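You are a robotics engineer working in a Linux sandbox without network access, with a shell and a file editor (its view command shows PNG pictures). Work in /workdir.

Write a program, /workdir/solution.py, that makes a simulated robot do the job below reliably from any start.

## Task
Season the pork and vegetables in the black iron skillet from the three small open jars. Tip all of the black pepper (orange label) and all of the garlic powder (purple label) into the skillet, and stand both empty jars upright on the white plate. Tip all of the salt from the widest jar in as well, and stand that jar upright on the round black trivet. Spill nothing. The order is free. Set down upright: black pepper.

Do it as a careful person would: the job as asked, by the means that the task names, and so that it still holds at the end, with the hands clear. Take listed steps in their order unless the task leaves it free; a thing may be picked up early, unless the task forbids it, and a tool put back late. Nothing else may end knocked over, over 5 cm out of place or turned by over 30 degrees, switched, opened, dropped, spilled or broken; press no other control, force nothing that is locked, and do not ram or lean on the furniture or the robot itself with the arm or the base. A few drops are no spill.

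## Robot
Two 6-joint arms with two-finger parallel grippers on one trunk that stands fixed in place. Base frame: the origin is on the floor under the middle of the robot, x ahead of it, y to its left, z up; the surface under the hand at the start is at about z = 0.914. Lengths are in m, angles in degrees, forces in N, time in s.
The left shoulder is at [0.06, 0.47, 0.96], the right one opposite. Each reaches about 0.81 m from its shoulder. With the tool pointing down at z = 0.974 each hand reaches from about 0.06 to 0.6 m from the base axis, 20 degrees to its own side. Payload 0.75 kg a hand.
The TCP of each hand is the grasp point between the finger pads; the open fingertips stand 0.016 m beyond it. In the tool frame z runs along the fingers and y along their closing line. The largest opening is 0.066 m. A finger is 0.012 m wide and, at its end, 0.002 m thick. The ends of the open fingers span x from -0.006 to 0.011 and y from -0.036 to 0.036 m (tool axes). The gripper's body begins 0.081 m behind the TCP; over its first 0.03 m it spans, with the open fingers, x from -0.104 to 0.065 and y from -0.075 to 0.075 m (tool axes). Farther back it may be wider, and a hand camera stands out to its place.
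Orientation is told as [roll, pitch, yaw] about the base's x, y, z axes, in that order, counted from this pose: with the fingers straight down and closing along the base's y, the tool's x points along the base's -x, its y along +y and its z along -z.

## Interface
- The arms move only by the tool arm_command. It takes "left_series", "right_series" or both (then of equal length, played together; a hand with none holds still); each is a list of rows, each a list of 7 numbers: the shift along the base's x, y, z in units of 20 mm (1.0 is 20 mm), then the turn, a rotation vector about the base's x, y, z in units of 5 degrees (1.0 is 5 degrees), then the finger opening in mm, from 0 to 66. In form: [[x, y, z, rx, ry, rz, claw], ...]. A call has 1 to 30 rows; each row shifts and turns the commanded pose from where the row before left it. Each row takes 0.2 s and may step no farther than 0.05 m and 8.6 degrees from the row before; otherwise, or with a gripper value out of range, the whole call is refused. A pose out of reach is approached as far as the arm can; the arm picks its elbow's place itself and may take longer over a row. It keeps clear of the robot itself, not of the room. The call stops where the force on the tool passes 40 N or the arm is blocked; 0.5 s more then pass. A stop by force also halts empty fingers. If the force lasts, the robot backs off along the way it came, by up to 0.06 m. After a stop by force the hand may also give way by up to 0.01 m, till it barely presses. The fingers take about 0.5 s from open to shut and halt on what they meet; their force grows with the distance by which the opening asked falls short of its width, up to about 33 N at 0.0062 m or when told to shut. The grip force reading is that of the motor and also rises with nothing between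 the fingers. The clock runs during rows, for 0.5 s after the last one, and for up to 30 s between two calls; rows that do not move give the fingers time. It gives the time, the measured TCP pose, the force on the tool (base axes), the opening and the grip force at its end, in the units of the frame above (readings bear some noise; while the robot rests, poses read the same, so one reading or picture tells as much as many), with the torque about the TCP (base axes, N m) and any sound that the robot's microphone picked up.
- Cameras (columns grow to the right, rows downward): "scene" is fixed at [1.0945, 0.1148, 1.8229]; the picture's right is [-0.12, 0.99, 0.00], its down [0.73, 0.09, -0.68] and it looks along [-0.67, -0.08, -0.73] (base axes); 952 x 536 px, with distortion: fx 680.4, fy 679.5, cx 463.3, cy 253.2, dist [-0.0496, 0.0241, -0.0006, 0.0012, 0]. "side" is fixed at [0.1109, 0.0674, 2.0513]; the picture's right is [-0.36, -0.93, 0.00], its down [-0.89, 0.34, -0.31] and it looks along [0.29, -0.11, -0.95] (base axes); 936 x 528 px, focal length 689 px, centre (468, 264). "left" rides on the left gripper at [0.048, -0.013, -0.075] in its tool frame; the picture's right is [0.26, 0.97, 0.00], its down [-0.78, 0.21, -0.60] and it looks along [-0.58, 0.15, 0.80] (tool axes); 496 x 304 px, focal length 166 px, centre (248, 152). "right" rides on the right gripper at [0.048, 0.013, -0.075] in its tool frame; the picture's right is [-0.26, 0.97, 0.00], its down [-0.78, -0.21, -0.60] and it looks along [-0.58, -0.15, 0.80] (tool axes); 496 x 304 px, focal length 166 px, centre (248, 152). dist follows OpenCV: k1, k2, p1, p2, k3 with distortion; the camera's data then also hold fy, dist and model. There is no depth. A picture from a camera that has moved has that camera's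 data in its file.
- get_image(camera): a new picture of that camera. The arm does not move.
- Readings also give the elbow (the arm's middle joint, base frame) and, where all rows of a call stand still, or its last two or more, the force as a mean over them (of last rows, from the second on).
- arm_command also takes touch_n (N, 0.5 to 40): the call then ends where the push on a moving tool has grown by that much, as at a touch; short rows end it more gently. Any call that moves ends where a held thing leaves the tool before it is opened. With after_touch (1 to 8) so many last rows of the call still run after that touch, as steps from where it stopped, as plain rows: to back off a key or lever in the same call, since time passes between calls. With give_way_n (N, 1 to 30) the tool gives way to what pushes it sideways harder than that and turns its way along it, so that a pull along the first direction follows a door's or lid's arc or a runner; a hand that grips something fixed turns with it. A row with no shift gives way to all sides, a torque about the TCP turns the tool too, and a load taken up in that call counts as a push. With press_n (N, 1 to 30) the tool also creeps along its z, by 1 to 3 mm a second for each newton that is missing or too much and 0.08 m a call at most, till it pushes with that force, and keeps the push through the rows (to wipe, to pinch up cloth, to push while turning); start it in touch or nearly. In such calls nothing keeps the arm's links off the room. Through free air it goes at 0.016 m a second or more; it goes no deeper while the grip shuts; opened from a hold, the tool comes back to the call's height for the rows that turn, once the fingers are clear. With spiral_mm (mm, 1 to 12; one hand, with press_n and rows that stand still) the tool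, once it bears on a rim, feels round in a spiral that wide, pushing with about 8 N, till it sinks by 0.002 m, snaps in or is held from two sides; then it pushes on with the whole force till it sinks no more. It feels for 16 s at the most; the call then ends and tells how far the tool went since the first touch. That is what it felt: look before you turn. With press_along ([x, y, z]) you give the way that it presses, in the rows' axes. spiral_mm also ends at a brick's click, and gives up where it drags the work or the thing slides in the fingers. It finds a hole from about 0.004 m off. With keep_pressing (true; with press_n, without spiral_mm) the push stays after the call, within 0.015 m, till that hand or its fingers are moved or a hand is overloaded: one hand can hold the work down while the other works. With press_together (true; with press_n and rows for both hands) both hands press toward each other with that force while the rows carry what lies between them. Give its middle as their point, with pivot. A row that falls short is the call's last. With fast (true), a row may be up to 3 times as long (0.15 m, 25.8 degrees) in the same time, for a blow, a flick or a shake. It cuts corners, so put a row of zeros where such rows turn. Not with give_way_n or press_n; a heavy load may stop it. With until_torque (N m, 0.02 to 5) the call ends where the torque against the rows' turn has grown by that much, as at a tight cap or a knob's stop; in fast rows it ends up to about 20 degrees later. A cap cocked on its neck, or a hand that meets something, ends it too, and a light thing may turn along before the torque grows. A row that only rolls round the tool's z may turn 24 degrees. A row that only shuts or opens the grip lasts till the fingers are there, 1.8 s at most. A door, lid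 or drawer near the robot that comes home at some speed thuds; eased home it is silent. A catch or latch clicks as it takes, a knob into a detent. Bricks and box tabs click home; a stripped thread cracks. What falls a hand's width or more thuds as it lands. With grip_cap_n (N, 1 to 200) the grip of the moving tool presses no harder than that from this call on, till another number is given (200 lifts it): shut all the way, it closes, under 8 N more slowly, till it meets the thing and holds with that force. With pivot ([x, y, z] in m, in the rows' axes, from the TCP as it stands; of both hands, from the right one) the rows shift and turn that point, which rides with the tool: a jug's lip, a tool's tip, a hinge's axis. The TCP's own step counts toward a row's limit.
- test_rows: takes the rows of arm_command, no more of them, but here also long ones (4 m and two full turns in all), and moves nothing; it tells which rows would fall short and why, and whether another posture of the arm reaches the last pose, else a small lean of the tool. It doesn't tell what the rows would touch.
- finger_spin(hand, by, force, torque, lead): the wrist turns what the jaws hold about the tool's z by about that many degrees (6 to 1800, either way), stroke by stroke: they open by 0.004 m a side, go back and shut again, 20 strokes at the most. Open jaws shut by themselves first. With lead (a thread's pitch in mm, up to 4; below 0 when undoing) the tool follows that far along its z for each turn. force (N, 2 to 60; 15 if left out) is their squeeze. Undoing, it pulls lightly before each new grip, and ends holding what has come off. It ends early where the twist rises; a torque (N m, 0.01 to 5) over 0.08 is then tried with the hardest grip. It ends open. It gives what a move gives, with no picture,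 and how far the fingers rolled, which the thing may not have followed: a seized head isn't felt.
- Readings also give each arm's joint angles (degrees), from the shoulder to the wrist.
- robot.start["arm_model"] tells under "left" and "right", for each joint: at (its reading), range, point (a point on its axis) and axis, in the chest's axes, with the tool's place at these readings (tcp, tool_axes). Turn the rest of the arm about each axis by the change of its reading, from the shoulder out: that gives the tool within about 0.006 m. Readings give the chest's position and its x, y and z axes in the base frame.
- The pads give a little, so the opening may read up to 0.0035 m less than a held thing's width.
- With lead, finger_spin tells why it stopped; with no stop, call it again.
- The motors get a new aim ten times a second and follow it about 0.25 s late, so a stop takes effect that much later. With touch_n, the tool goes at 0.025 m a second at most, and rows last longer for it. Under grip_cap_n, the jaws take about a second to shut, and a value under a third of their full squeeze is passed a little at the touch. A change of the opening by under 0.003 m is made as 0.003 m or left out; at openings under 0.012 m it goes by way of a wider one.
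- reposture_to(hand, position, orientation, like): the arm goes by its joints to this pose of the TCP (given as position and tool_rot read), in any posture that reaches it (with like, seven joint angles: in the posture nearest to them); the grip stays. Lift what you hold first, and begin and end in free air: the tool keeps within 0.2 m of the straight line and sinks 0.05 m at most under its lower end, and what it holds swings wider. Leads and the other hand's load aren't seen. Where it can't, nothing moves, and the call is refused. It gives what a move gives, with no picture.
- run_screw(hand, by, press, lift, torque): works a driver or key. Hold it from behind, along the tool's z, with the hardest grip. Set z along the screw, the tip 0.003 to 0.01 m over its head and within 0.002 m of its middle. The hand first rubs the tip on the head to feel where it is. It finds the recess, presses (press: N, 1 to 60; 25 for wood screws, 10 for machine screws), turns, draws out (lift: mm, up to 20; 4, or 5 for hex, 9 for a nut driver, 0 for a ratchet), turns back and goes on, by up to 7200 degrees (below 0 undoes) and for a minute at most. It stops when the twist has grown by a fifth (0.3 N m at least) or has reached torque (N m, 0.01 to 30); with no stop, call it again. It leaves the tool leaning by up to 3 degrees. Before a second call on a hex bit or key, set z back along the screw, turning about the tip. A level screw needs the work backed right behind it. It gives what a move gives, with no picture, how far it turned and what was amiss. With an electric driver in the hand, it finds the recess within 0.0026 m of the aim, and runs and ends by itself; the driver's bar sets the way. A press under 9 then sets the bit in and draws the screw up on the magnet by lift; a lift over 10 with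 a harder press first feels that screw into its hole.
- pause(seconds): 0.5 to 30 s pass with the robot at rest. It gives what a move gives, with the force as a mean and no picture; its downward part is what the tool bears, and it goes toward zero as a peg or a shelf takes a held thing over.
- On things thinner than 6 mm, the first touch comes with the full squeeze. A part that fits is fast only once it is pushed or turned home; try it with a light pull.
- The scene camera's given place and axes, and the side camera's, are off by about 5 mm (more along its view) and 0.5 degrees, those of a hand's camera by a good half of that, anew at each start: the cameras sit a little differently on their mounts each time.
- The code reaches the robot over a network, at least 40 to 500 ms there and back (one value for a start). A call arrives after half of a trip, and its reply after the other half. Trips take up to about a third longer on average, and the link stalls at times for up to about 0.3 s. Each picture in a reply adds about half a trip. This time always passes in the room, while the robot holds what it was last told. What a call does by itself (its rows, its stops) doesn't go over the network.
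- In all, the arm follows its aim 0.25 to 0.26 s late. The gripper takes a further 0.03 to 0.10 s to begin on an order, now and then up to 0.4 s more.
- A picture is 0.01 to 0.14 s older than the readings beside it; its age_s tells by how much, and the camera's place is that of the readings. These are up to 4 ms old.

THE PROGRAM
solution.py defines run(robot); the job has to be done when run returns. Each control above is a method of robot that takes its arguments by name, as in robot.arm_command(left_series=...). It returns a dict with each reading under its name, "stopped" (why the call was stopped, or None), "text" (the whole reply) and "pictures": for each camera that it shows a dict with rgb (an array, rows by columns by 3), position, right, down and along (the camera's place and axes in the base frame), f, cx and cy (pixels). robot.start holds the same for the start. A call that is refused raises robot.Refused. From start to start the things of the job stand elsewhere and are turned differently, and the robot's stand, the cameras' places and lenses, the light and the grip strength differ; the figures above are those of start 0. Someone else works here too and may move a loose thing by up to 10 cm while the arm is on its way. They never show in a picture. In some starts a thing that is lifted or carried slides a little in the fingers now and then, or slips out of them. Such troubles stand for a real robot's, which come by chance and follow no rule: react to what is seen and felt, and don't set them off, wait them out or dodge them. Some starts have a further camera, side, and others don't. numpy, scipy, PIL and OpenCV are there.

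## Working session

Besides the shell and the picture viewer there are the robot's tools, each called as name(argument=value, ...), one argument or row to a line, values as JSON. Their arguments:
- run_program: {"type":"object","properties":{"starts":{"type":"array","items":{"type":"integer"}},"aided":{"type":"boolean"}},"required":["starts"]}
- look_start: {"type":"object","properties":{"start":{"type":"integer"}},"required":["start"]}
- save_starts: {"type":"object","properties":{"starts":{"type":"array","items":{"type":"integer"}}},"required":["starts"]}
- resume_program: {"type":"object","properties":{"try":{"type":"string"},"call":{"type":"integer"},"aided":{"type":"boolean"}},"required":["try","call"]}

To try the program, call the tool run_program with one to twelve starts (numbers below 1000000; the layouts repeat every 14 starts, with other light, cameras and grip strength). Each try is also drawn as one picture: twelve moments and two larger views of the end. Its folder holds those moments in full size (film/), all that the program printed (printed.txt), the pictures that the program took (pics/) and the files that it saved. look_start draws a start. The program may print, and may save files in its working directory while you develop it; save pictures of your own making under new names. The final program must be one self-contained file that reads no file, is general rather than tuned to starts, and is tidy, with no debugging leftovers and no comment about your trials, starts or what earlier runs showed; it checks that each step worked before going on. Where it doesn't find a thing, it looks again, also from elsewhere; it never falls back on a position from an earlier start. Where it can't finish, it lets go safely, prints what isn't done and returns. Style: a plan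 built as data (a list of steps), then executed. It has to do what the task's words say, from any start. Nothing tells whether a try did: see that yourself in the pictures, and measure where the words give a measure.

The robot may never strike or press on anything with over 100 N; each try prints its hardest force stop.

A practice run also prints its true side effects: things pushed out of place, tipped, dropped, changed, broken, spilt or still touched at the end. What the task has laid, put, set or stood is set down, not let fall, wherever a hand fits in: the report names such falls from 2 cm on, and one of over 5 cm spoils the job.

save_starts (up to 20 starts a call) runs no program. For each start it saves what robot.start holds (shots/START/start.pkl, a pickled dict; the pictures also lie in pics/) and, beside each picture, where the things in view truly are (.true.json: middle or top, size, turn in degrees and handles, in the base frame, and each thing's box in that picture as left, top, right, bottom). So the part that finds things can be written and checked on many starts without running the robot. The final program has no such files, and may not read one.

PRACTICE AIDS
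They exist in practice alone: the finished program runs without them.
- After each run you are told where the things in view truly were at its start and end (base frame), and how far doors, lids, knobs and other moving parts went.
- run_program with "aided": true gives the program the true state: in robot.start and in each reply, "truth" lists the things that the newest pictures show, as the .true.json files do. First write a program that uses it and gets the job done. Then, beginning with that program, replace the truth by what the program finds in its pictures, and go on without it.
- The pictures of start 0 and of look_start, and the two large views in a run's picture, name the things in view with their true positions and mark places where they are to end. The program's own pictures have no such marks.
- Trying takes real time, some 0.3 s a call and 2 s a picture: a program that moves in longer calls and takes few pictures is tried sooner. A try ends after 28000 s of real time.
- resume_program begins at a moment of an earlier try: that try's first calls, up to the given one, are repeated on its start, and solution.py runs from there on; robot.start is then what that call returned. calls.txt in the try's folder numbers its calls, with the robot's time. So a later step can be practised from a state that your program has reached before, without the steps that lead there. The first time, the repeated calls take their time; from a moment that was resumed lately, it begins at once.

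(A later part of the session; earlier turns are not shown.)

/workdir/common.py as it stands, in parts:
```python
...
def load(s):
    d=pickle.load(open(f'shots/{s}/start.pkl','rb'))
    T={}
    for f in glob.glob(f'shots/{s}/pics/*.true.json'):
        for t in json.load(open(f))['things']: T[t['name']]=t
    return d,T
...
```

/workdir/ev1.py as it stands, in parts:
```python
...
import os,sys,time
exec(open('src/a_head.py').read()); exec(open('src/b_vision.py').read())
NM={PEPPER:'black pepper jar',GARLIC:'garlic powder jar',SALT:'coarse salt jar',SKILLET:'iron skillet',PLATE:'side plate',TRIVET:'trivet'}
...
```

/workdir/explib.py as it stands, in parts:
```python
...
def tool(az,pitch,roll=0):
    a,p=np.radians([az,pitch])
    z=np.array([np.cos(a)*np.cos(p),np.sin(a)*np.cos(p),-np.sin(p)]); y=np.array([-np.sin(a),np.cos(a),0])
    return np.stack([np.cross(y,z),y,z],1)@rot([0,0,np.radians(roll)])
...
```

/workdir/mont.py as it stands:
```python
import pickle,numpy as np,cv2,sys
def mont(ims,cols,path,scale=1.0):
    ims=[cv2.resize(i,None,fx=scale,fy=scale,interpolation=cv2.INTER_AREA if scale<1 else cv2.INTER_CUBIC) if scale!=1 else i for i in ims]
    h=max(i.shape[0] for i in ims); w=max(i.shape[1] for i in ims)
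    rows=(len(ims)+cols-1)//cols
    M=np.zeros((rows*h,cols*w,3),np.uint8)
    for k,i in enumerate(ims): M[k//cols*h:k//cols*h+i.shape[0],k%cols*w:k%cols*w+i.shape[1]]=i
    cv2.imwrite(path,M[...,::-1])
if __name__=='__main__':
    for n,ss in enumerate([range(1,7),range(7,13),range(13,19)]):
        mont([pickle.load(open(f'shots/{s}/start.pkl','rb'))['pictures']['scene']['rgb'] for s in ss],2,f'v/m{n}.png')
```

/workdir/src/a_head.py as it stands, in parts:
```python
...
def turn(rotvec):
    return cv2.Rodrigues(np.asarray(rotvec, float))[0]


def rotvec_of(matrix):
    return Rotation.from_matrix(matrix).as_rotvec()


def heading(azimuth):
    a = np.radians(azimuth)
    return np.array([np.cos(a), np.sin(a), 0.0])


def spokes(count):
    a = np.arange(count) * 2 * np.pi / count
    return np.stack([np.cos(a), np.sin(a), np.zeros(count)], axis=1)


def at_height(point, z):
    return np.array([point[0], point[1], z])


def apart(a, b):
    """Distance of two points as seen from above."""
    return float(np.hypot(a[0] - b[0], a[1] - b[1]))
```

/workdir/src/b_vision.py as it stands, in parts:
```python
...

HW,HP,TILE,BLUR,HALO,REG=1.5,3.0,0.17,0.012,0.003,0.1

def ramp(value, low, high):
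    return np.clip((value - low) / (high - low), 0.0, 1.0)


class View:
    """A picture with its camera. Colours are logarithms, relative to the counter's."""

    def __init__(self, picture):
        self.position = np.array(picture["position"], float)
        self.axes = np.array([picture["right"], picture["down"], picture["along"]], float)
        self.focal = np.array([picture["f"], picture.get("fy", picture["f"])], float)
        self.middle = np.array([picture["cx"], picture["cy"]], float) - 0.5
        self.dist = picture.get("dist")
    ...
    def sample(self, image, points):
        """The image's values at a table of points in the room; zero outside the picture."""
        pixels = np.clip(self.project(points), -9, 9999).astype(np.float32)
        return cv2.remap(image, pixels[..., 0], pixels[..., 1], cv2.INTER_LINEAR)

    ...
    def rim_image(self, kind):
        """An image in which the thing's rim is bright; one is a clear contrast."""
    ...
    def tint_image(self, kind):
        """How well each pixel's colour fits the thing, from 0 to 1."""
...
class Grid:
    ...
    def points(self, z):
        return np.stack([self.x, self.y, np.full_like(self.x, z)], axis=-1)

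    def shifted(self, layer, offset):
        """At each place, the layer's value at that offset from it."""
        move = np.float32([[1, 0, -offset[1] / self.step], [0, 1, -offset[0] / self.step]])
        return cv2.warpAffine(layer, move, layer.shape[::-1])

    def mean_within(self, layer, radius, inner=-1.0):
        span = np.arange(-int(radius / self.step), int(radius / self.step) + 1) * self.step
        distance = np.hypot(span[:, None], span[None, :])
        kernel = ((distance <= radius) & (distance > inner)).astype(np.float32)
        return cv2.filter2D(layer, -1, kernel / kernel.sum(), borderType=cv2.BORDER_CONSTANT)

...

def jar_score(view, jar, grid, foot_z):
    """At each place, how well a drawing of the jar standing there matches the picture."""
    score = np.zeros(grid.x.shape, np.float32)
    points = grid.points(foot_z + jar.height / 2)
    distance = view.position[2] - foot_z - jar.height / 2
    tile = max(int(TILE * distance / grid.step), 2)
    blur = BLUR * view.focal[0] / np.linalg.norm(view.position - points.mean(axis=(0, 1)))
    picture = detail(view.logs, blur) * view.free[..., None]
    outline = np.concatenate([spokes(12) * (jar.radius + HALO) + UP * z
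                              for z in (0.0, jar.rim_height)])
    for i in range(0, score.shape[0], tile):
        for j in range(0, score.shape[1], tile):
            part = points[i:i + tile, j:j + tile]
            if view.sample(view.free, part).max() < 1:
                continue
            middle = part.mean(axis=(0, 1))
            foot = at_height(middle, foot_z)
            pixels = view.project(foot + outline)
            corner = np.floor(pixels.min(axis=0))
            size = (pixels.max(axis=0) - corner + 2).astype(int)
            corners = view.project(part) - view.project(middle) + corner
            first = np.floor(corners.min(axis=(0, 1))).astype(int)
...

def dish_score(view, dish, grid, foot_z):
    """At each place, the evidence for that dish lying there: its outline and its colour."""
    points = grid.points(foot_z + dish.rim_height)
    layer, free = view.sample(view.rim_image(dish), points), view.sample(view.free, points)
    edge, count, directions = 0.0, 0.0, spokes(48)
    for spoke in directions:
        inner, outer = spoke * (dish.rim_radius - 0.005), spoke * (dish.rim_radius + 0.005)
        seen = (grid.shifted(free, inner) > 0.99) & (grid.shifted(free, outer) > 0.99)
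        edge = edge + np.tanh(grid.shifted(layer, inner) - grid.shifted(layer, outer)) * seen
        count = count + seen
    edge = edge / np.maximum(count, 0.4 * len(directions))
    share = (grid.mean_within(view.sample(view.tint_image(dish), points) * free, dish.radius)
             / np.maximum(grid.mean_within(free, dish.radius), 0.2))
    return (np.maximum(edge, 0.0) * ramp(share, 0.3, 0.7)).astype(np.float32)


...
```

View /workdir/v/s.png

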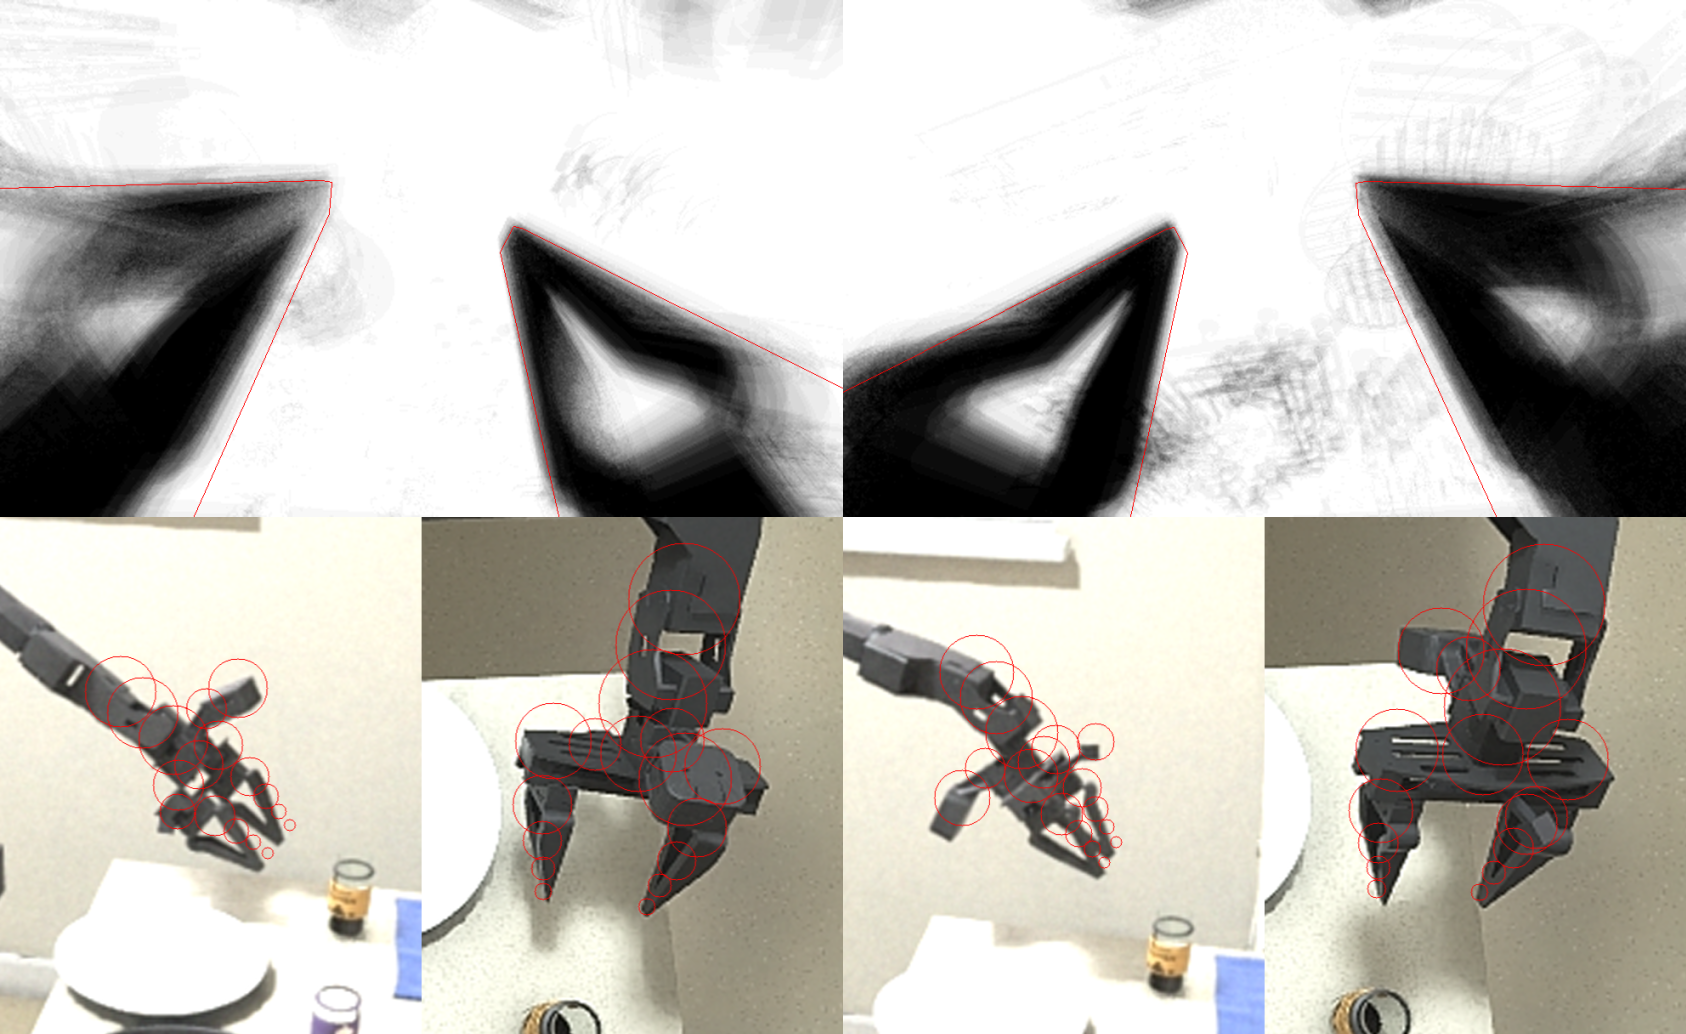

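```bash
cd /workdir; python3 - <<'E'
v=open('src/b_vision.py').read()
v=v.replace("HW,HP,TILE,BLUR,HALO,REG=1.5,3.0,0.17,0.012,0.003,0.1\n\n","")
v=v.replace("HW *","1.5 *").replace("HP *","3.0 *").replace("TILE *","0.17 *").replace("BLUR *","0.012 *").replace("+ HALO","+ 0.003").replace("REG *","0.1 *")
v=v.replace('''def jar_score(view, jar, grid, foot_z):
    """At each place, how well a drawing''','''def drawing_match(view, jar, grid, foot_z):
    """At each place, how well a drawing''')
v=v.replace('''def dish_score(''','''def jar_score(view, jar, grid, foot_z):
    """At each place, the evidence for that jar standing there: drawing, ring and colour."""
    layer = view.sample(view.rim_image(jar), grid.points(foot_z + jar.rim_height))
    ring = np.mean([ridge(*(grid.shifted(layer, spoke * (jar.rim_radius + step))
                            for step in (-0.0045, 0.0, 0.0045))) for spoke in spokes(24)], axis=0)
    tint = view.sample(view.tint_image(jar), grid.points(foot_z + jar.height / 2))
    share = grid.mean_within(tint, jar.radius) - grid.mean_within(tint, 0.06, inner=0.045)
    floor = 0.25 if jar is SALT else 0.85   # the pale salt jar needs every cue
    return (drawing_match(view, jar, grid, foot_z)
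            * (floor + (1 - floor) * ramp(cv2.dilate(ring, np.ones((3, 3))), 0.0, 0.5))
            * (floor + (1 - floor) * ramp(share, 0.0, 0.1)))


def dish_score(''')
v=v.replace('''class View:''','''def ridge(inside, on, outside):
    """Near one where a line is brighter than both of its sides."""
    rise = 0.75 * np.minimum(on - inside, on - outside) + 0.125 * (2 * on - inside - outside)
    return np.clip(np.tanh(rise), -0.3, 1.0)


class View:''',1)
v=v.rstrip('\n')+'''


def fit_rim(view, kind, centre, reach, rise, axes=np.eye(3)):
    """Finds the middle of the thing's rim in space, its distance told by its size.

    The search goes so far sideways (reach) and along the rim's axis (rise) from the given
    centre; the rim lies in the plane of the first two axes. Gives the middle and a score.
    """
    image, circle = view.rim_image(kind), spokes(48) @ axes.T
    steps = (-0.0035, 0.0, 0.0035) if kind in JARS else (-0.003, 0.003)
    for count in (max(int(reach / 0.0012), 4), 4, 4):
        across, along = np.linspace(-reach, reach, 2 * count + 1), np.linspace(-rise, rise, 9)
        sight = centre - view.position
        shifts = np.stack(np.meshgrid(across, across, along), axis=-1).reshape(-1, 3)
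        centres = (centre + shifts[:, :2] @ axes[:, :2].T
                   + shifts[:, 2:] * sight / (sight @ axes[:, 2]))
        rings = [centres[:, None] + circle * (kind.rim_radius + step) for step in steps]
        seen = view.sample(view.free, rings[-1]) > 0.99
        values = [view.sample(image, ring) for ring in rings]
        if kind in JARS:
            contrast = ridge(*(value / 2 for value in values))
        else:
            contrast = np.tanh((values[0] - values[1]) / 2)
        score = (contrast * seen).sum(axis=1) / np.maximum(seen.sum(axis=1), 0.35 * len(circle))
        centre = centres[np.argmax(score)]
        reach, rise = 1.3 * reach / count, rise / 3
    return centre, float(score.max())

'''
open('src/b_vision.py','w').write(v)
E
cat > src/c_arm.py <<'E'

# ---------------------------------------------------------------- arms

# A pose is [x, y, z, azimuth, pitch, roll]: the fingers point along the azimuth and by the
# pitch below the level. A roll of 180 or -180 degrees puts the hand camera on top.
# Joints are [waist, upper arm's elevation, elbow's bend, forearm roll, wrist bend, wrist roll].

OPEN = 0.066
JOINT_LOW = np.radians([-120, 12, 38, -165, 14, -165])      # also keeps elbow and wrist bent
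JOINT_HIGH = np.radians([120, 150, 160, 165, 120, 165])
JOINT_PLAY = np.radians([0.12, 1.05, 0.55, 0.15, 0.15, 0.15])   # how far friction makes each lag
HAND_BALLS = np.array([                 # x, y, z in the tool frame, and radius
    (0, -0.055, -0.095, 0.025), (0, 0, -0.095, 0.025), (0, 0.055, -0.095, 0.025),
    (0, 0, -0.13, 0.035), (0, 0, -0.17, 0.035), (0, 0, -0.2, 0.035),
    (-0.05, 0, -0.125, 0.02), (-0.087, 0, -0.115, 0.028), (0.048, 0, -0.08, 0.024)])
FINGER_BALLS = np.array([               # y counts outward from the pad
    (0, 0.001, 0.012, 0.005), (0, 0.004, 0.0, 0.007), (0, 0.008, -0.014, 0.01),
    (0, 0.013, -0.03, 0.014), (0, 0.02, -0.055, 0.022)])
FINGER_CORNERS = np.array([
    (0.009, -0.002, 0.019), (-0.008, -0.002, 0.019), (0.009, 0.006, 0.019), (0.018, 0.028, -0.025),
    (0.022, 0.048, -0.05), (0.02, 0.06, -0.07), (0.02, -0.002, -0.07), (-0.02, -0.002, -0.07),
    (-0.02, 0.06, -0.07)])
ALONG_FOREARM = np.array([[0.0, 0, 1], [0, 1, 0], [-1, 0, 0]])     # tool axes with a straight wrist


class Setback(Exception):
    """A step did not work out."""


def pose_at(position, azimuth, pitch, roll):
    return np.array([*position, azimuth, pitch, roll], float)


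def moved(pose, shift):
    return np.concatenate([pose[:3] + shift, pose[3:]])


def axes_of(pose):
    return Rotation.from_euler("ZYX", pose[3:], degrees=True).as_matrix() @ ALONG_FOREARM


def between(*poses):
    """Closely spaced poses on straight lines through the given ones."""
    dense = [poses[0]]
    for start, end in zip(poses, poses[1:]):
        count = max(np.linalg.norm(end[:3] - start[:3]) / 0.02, np.abs(end[3:] - start[3:]).max() / 6)
        dense.extend(np.linspace(start, end, int(np.ceil(count)) + 1)[1:])
    return dense


def strain(joints):
    """By how many degrees the worst joint leaves its comfortable range."""
    return float(np.degrees(np.maximum(JOINT_LOW - joints, joints - JOINT_HIGH).max().clip(0)))


class Arm:
    """One arm: its kinematics, its shape, and moves that make up for the joints' friction."""

    def __init__(self, robot, side):
        self.robot, self.side, self.reading = robot, side, robot.start
        model = robot.start["arm_model"][side]
        shoulder, elbow, wrist = (np.array(model["point"][i]) for i in (1, 3, 5))
        self.shoulder = shoulder + robot.start["chest position"]
        self.upper, self.fore = np.linalg.norm(elbow - shoulder), np.linalg.norm(wrist - elbow)
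        self.hand = np.linalg.norm(model["tcp"] - wrist)
        self.home = self.joints()
        self.lag = np.zeros(6)      # where each motor's aim stands within its play
        self.claw = OPEN            # the opening asked for
        self.aim = None             # the pose asked for last
        self.jar = None             # what the hand holds
        self.jar_foot = self.jar_axis = None    # the held jar, in the tool frame

    def position(self):
        return np.array(self.reading[self.side + "_position"], float)

    def axes(self):
        angles = self.reading[self.side + "_tool_rot"]
        return Rotation.from_euler("xyz", angles, degrees=True).as_matrix() * [-1, 1, -1]

    def width(self):
        return self.reading[self.side + "_width"]

    def joints(self):
        return self.solve(self.position(), self.axes())

    def bearing(self, point):
        return np.degrees(np.arctan2(point[1] - self.shoulder[1], point[0] - self.shoulder[0]))

    def solve(self, position, axes):
        """The joints for a place of the tool. Beyond reach the elbow's bend is negative."""
        x, y, z = position - self.hand * axes[:, 2] - self.shoulder
        cosine = (x * x + y * y + z * z - self.upper ** 2 - self.fore ** 2) / (2 * self.upper * self.fore)
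        bend = np.arccos(np.clip(cosine, -1, 1)) - 4 * max(cosine - 1, 0)
        waist = np.arctan2(y, x)
        elevation = np.arctan2(z, np.hypot(x, y)) + np.arctan2(
            self.fore * np.sin(bend), self.upper + self.fore * np.cos(bend))
        m = (turn((0, 0, waist)) @ turn((0, bend - elevation, 0))).T @ axes @ ALONG_FOREARM.T
        return np.array([waist, elevation, bend, np.arctan2(m[1, 0], -m[2, 0]),
                         np.arccos(np.clip(m[0, 0], -1, 1)), np.arctan2(m[0, 1], m[0, 2])])

    def route(self, *poses):
        return np.array([self.solve(pose[:3], axes_of(pose)) for pose in between(*poses)])

    def place(self, joints):
        """The tool's position and axes, and the elbow's position."""
        waist, elevation, bend, roll, wrist, spin = joints
        plane = turn((0, 0, waist))
        elbow = self.shoulder + self.upper * plane @ [np.cos(elevation), 0, np.sin(elevation)]
        forearm = plane @ turn((0, bend - elevation, 0))
        axes = forearm @ turn((roll, 0, 0)) @ turn((0, wrist, 0)) @ turn((spin, 0, 0)) @ ALONG_FOREARM
        return elbow + self.fore * forearm[:, 0] + self.hand * axes[:, 2], axes, elbow

    def balls(self, joints, opening):
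        """Hand and forearm as balls: rows of x, y, z, radius."""
        position, axes, elbow = self.place(joints)
        finger = FINGER_BALLS + [0, opening / 2, 0, 0]
        local = np.vstack([HAND_BALLS, finger, finger * [1, -1, 1, 1]])
        forearm = np.linspace(position - self.hand * axes[:, 2], elbow, 7)[1:]
        return np.vstack([np.column_stack([position + local[:, :3] @ axes.T, local[:, 3]]),
                          np.column_stack([forearm, np.full(len(forearm), 0.035)])])

    def jar_line(self, position, axes):
        """The foot and the axis of the held jar, with the tool at that place."""
        return position + axes @ self.jar_foot, axes @ self.jar_axis

    def call(self, method, **arguments):
        try:
            self.reading = getattr(self.robot, method)(**arguments)
        except self.robot.Refused as refusal:
            raise Setback(f"the {self.side} arm refused a move: {refusal}") from None
        return self.reading

    def follow(self, route, speed):
        """Runs along the joint route, at so many metres a second at the most."""
        joints, rows = self.joints(), []
        position, axes, _ = self.place(joints + self.lag)
        for goal in route:
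            self.lag = np.clip(self.lag + 8 * (goal - joints), -JOINT_PLAY, JOINT_PLAY)
            next_position, next_axes, _ = self.place(goal + self.lag)
            shift, spin = next_position - position, np.degrees(rotvec_of(next_axes @ axes.T))
            count = int(max(np.linalg.norm(shift) / (0.2 * speed), np.linalg.norm(spin) / 8)) + 1
            rows += [[*map(float, shift / count / 0.02), *map(float, spin / count / 5),
                      self.claw * 1000]] * count
            joints, position, axes = goal, next_position, next_axes
        for first in range(0, len(rows), 30):
            self.call("arm_command", **{self.side + "_series": rows[first:first + 30]})
            if self.jar is not None and not self.grips(self.jar):
                lost, self.jar = self.jar, None
                raise Setback(f"the {lost.name} slipped out of the fingers")
            if self.reading["stopped"]:
                self.lag = np.zeros(6)
                raise Setback(f"the {self.side} arm was stopped: {self.reading['stopped']}")
        self.arrived(route[-1])

    def arrived(self, joints):
        position, axes, _ = self.place(joints)
        if (np.linalg.norm(self.position() - position) > 0.04
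                or np.linalg.norm(rotvec_of(self.axes() @ axes.T)) > np.radians(10)):
            raise Setback(f"the {self.side} arm fell short of its goal")

    def move(self, *poses, speed=0.12, within=None):
        """Goes in straight lines through the poses; corrects till it is within that of the last."""
        route = self.route(self.aim, *poses)
        self.follow(route[1:] if len(route) > 1 else route, speed)
        self.aim = poses[-1]
        for _ in range(3):
            if within is None or np.linalg.norm(self.position() - self.aim[:3]) <= within:
                break
            self.follow(route[-1:], speed)

    def set_claw(self, *openings):
        self.claw = openings[-1]
        rows = [[0.0] * 6 + [opening * 1000] for opening in (*openings, self.claw, self.claw)]
        self.call("arm_command", **{self.side + "_series": rows})

    def grips(self, jar):
        return -0.009 < self.width() - 2 * jar.radius < 0.004

E
cat > src/d_plan.py <<'E'

# ---------------------------------------------------------------- planning of moves

GRIP_PITCHES = (45, 38)
SLEWS = (13, 19, 26, 34, 44)    # the hand stays this far off the arm's plane, so the wrist stays bent
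ROOM = 0.03                     # more clearance than this counts as no better
CARRY_Z = 1.075
PLATE_SPOT = 0.036              # each of the two jars stands this far from the plate's middle
TIPPING = ((0, 45), (40, 33), (75, 18), (110, 6), (140, -4), (172, -13))    # roll, pitch


def clearance(balls, places):
    """The smallest gap between the balls and the things at their places."""
    least = np.inf
    for kind, foot in places.items():
        out = np.hypot(balls[:, 0] - foot[0], balls[:, 1] - foot[1]) - kind.radius
        if kind is SKILLET:
            out = np.maximum(out, -0.025 - out)
        up = balls[:, 2] - foot[2] - kind.height
        gap = np.where((out > 0) & (up > 0), np.hypot(out, up), np.maximum(out, up))
        least = min(least, (gap - balls[:, 3]).min())
    return least


def merit(arm, route, places, opening, jar=None):
    """Clearance along the route in metres, less a price for strained joints."""
    balls = np.vstack([arm.balls(joints, opening) for joints in route])
    room = min(clearance(balls, places), (balls[:, 2] - balls[:, 3]).min() - COUNTER_Z)
    if jar is not None:
        lines = [arm.jar_line(*arm.place(joints)[:2]) for joints in route]
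        balls = np.array([[*(foot + axis * height), jar.radius] for foot, axis in lines
                          for height in (0.01, jar.height / 2, jar.height - 0.01)])
        room = min(room, clearance(balls, {kind: foot for kind, foot in places.items()
                                           if kind not in (PLATE, TRIVET)}))
    return min(room, ROOM) - 0.001 * strain(route)


def others(places, kind):
    return {other: foot for other, foot in places.items() if other is not kind}


def hand_turns(arm, point, pitches=GRIP_PITCHES):
    """The orientations worth trying for a hand at the point, each with a small price."""
    for pitch in pitches:
        for slew in SLEWS:
            for sense in (1, -1):
                price = 0.0001 * abs(slew - 19) + 0.0006 * abs(pitch - pitches[0])
                yield price, (arm.bearing(point) + sense * slew, pitch, sense * 180)


def grip_pose(jar, foot, orientation):
    pose = pose_at(foot + UP * (jar.rim_height - 0.014), *orientation)
    return moved(pose, 0.003 * axes_of(pose)[:, 2])


def backed_off(pose, distance):
    return moved(pose, -distance * axes_of(pose)[:, 2])


def best_grip(arm, jar, foot, places):
    """The merit and the orientation of the best way to reach in and out around a jar."""
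    def value(price, orientation):
        pose = grip_pose(jar, foot, orientation)
        return merit(arm, arm.route(backed_off(pose, 0.08), pose), others(places, jar), OPEN) - price
    return max((value(*choice), choice[1]) for choice in hand_turns(arm, foot))


def best_spot(arm, jar, dish, places, follower=None):
    """The merit and the offset from the dish's middle of the best place for a jar.

    A jar that is to follow has to stay within reach, and needs the opposite place.
    """
    middle = places[dish] + UP * dish.floor
    if dish is not PLATE:
        return best_grip(arm, jar, middle, places)[0], np.zeros(3)

    def value(offset):
        merits = [best_grip(arm, jar, middle + offset, places)[0]]
        merits += [min(apart(middle + offset, foot) - jar.radius - kind.radius, ROOM)
                   for kind, foot in others(places, jar).items() if kind in JARS]
        if follower is not None:
            later = {**places, jar: middle + offset}
            merits += [best_grip(arm, follower, places[follower], later)[0],
                       best_grip(arm, follower, middle - offset, later)[0]]
        return min(merits) + 0.1 * np.mean(merits)

    offsets = spokes(12) * PLATE_SPOT
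    values = [value(offset) for offset in offsets]
    return max(values), offsets[int(np.argmax(values))]


def within_reach(arm, pose):
    """The pose, drawn toward the shoulder as far as the elbow needs."""
    for _ in range(30):
        if arm.route(pose)[0][2] >= JOINT_LOW[2]:
            break
        pose = moved(pose, -0.005 * heading(arm.bearing(pose)))
    return pose


def best_tipping(arm, sense, places):
    """Poses that roll the held jar from upright to mouth down over the skillet."""
    bearing = arm.bearing(places[SKILLET])

    def poses(slew, short, height):
        landing = at_height(places[SKILLET] - short * heading(bearing), height)
        result = []
        for roll, pitch in TIPPING:
            pose = pose_at(landing, bearing + sense * slew, pitch, sense * (180 - roll))
            lean = axes_of(pose) @ arm.jar_axis * [1, 1, 0]
            pose = moved(pose, -0.05 * lean / max(np.linalg.norm(lean), 0.6))
            result.append(within_reach(arm, pose) if roll < 100 else pose)
        return result

    def value(slew, short, height):
        route = arm.route(*poses(slew, short, height))[::2]
        return (merit(arm, route, others(places, arm.jar), 2 * arm.jar.radius, arm.jar)
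                - 0.15 * short - 0.2 * (height - CARRY_Z) - 0.0001 * slew)

    return poses(*max(((slew, short, CARRY_Z + extra) for slew in (15, 22, 30)
                       for short in (0.0, 0.02, 0.04) for extra in (0.0, 0.02, 0.04)),
                      key=lambda choice: value(*choice)))


def best_swing(arm, goal, places):
    """A joint route to the goal, arched upward as far as the things beneath require."""
    start = arm.joints()
    share = np.linspace(0, 1, int(np.degrees(np.abs(goal - start).max()) / 3) + 4)
    share = (share - 0.08 * np.sin(2 * np.pi * share))[:, None]
    arch = np.minimum(np.minimum(share, 1 - share) * 5, 1) * np.eye(6)[1]
    routes = [start + share * (goal - start) + arch * np.radians(lift) for lift in (0, 4, 8, 14)]
    values = [merit(arm, route[1:-1], others(places, arm.jar), arm.width(), arm.jar) - 0.001 * index
              for index, route in enumerate(routes)]
    return routes[int(np.argmax(values))][1:]

E
cat > simplan.py <<'E'
from common import *
import time
for f in('a_head','b_vision','c_arm','d_plan'): exec(open(f'src/{f}.py').read())
NM={PEPPER:'black pepper jar',GARLIC:'garlic powder jar',SALT:'coarse salt jar',SKILLET:'iron skillet',PLATE:'side plate',TRIVET:'trivet'}
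def true_places(T): return {k:at_height(np.array(T[n]['centre'])-([0.0625,0,0] if k is SKILLET else 0),COUNTER_Z) for k,n in NM.items()}
class R: pass
if __name__=='__main__':
  for s in range(14):
    d,T=load(s); r=R(); r.start=d; pl=true_places(T); t0=time.time()
    L,Rr=Arm(r,'left'),Arm(r,'right')
    if s==0: print(np.degrees(L.joints()),L.place(L.joints())[0],L.position(),L.upper,L.fore,L.hand)
    opts=[(min(best_grip(L,a,pl[a],pl)[0],best_spot(L,a,PLATE,pl,b)[0]),a.name,a,b) for a,b in((PEPPER,GARLIC),(GARLIC,PEPPER))]
    _,_,a,b=max(opts); out='%d order %s'%(s,[round(o[0]*1000) for o in opts])
    for arm,j,dish,f in((L,a,PLATE,b),(L,b,PLATE,None),(Rr,SALT,TRIVET,None)):
        m,o=best_grip(arm,j,pl[j],pl); g=grip_pose(j,pl[j],o); A=axes_of(g)
        arm.jar=j; arm.jar_foot=A.T@(pl[j]-g[:3]); arm.jar_axis=A.T@UP
        tp=best_tipping(arm,np.sign(o[2]),pl); rt=arm.route(*tp); mt=merit(arm,rt,others(pl,j),2*j.radius,j)
        ms,off=best_spot(arm,j,dish,pl,f); pl[j]=pl[dish]+UP*dish.floor+off
        out+=' | %s g%d(%d,%d) tip%d st%d z%.3f spot%d'%(j.name[:3],m*1000,o[0]-arm.bearing(g),o[1],mt*1000,strain(rt),tp[-1][2],ms*1000)
    print(out,'%.1fs'%(time.time()-t0))
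E
python3 simplan.py
```

```text
[ -0.0229  97.9613  79.5665  -0.0011 108.8948  -0.1233] [0.3006 0.4697 1.1578] [0.3006 0.4697 1.1578] 0.30586706262688695 0.30003703104783586 0.19970726075934248
0 order [15, 12] | bla g27(-43,45) tip30 st0 z1.075 spot14 | gar g12(-43,45) tip30 st0 z1.075 spot30 | sal g28(33,45) tip30 st0 z1.075 spot30 3.2s
1 order [19, 20] | gar g20(-18,45) tip30 st0 z1.075 spot32 | bla g30(-18,45) tip30 st0 z1.075 spot32 | sal g23(18,45) tip17 st12 z1.075 spot30 3.2s
2 order [30, 28] | bla g30(18,45) tip30 st0 z1.075 spot31 | gar g28(-33,45) tip30 st0 z1.075 spot32 | sal g28(33,45) tip30 st0 z1.075 spot30 3.0s
3 order [30, 26] | bla g30(-18,45) tip28 st1 z1.075 spot32 | gar g29(-25,45) tip28 st1 z1.075 spot32 | sal g29(18,45) tip30 st0 z1.075 spot30 3.0s
4 order [30, 24] | bla g30(-18,45) tip30 st0 z1.075 spot29 | gar g26(-18,45) tip30 st0 z1.075 spot30 | sal g23(18,45) tip30 st0 z1.075 spot30 3.3s
5 order [30, 27] | bla g30(-18,45) tip30 st0 z1.075 spot30 | gar g27(-33,45) tip30 st0 z1.075 spot32 | sal g27(43,45) tip30 st0 z1.075 spot30 2.9s
6 order [29, 28] | bla g29(-25,45) tip30 st0 z1.075 spot30 | gar g27(43,45) tip30 st0 z1.075 spot32 | sal g29(12,45) tip30 st0 z1.075 spot30 3.0s
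7 order [29, 27] | bla g30(-18,45) tip30 st0 z1.075 spot29 | gar g26(18,45) tip30 st0 z1.075 spot32 | sal g30(-18,45) tip30 st0 z1.075 spot30 3.1s
8 order [28, 10] | bla g27(-33,45) tip30 st0 z1.075 spot31 | gar g28(33,45) tip30 st0 z1.075 spot32 | sal g16(43,45) tip30 st0 z1.075 spot30 3.0s
9 order [30, 27] | bla g30(18,45) tip30 st0 z1.075 spot29 | gar g26(18,45) tip30 st0 z1.075 spot31 | sal g27(43,45) tip30 st0 z1.075 spot30 2.9s
10 order [29, 28] | bla g29(-25,45) tip30 st0 z1.075 spot30 | gar g27(33,45) tip30 st0 z1.075 spot32 | sal g29(25,45) tip30 st0 z1.075 spot30 2.9s
11 order [30, 27] | bla g30(-18,45) tip30 st0 z1.075 spot31 | gar g28(-33,45) tip30 st0 z1.075 spot32 | sal g29(25,45) tip30 st0 z1.075 spot30 2.9s
12 order [30, 27] | bla g30(-18,45) tip30 st0 z1.075 spot30 | gar g27(-43,45) tip30 st0 z1.075 spot32 | sal g29(25,45) tip30 st0 z1.075 spot30 3.0s
13 order [30, 28] | bla g30(-18,45) tip30 st0 z1.075 spot31 | gar g28(-33,45) tip30 st0 z1.075 spot32 | sal g28(33,45) tip30 st0 z1.075 spot30 2.8s
```

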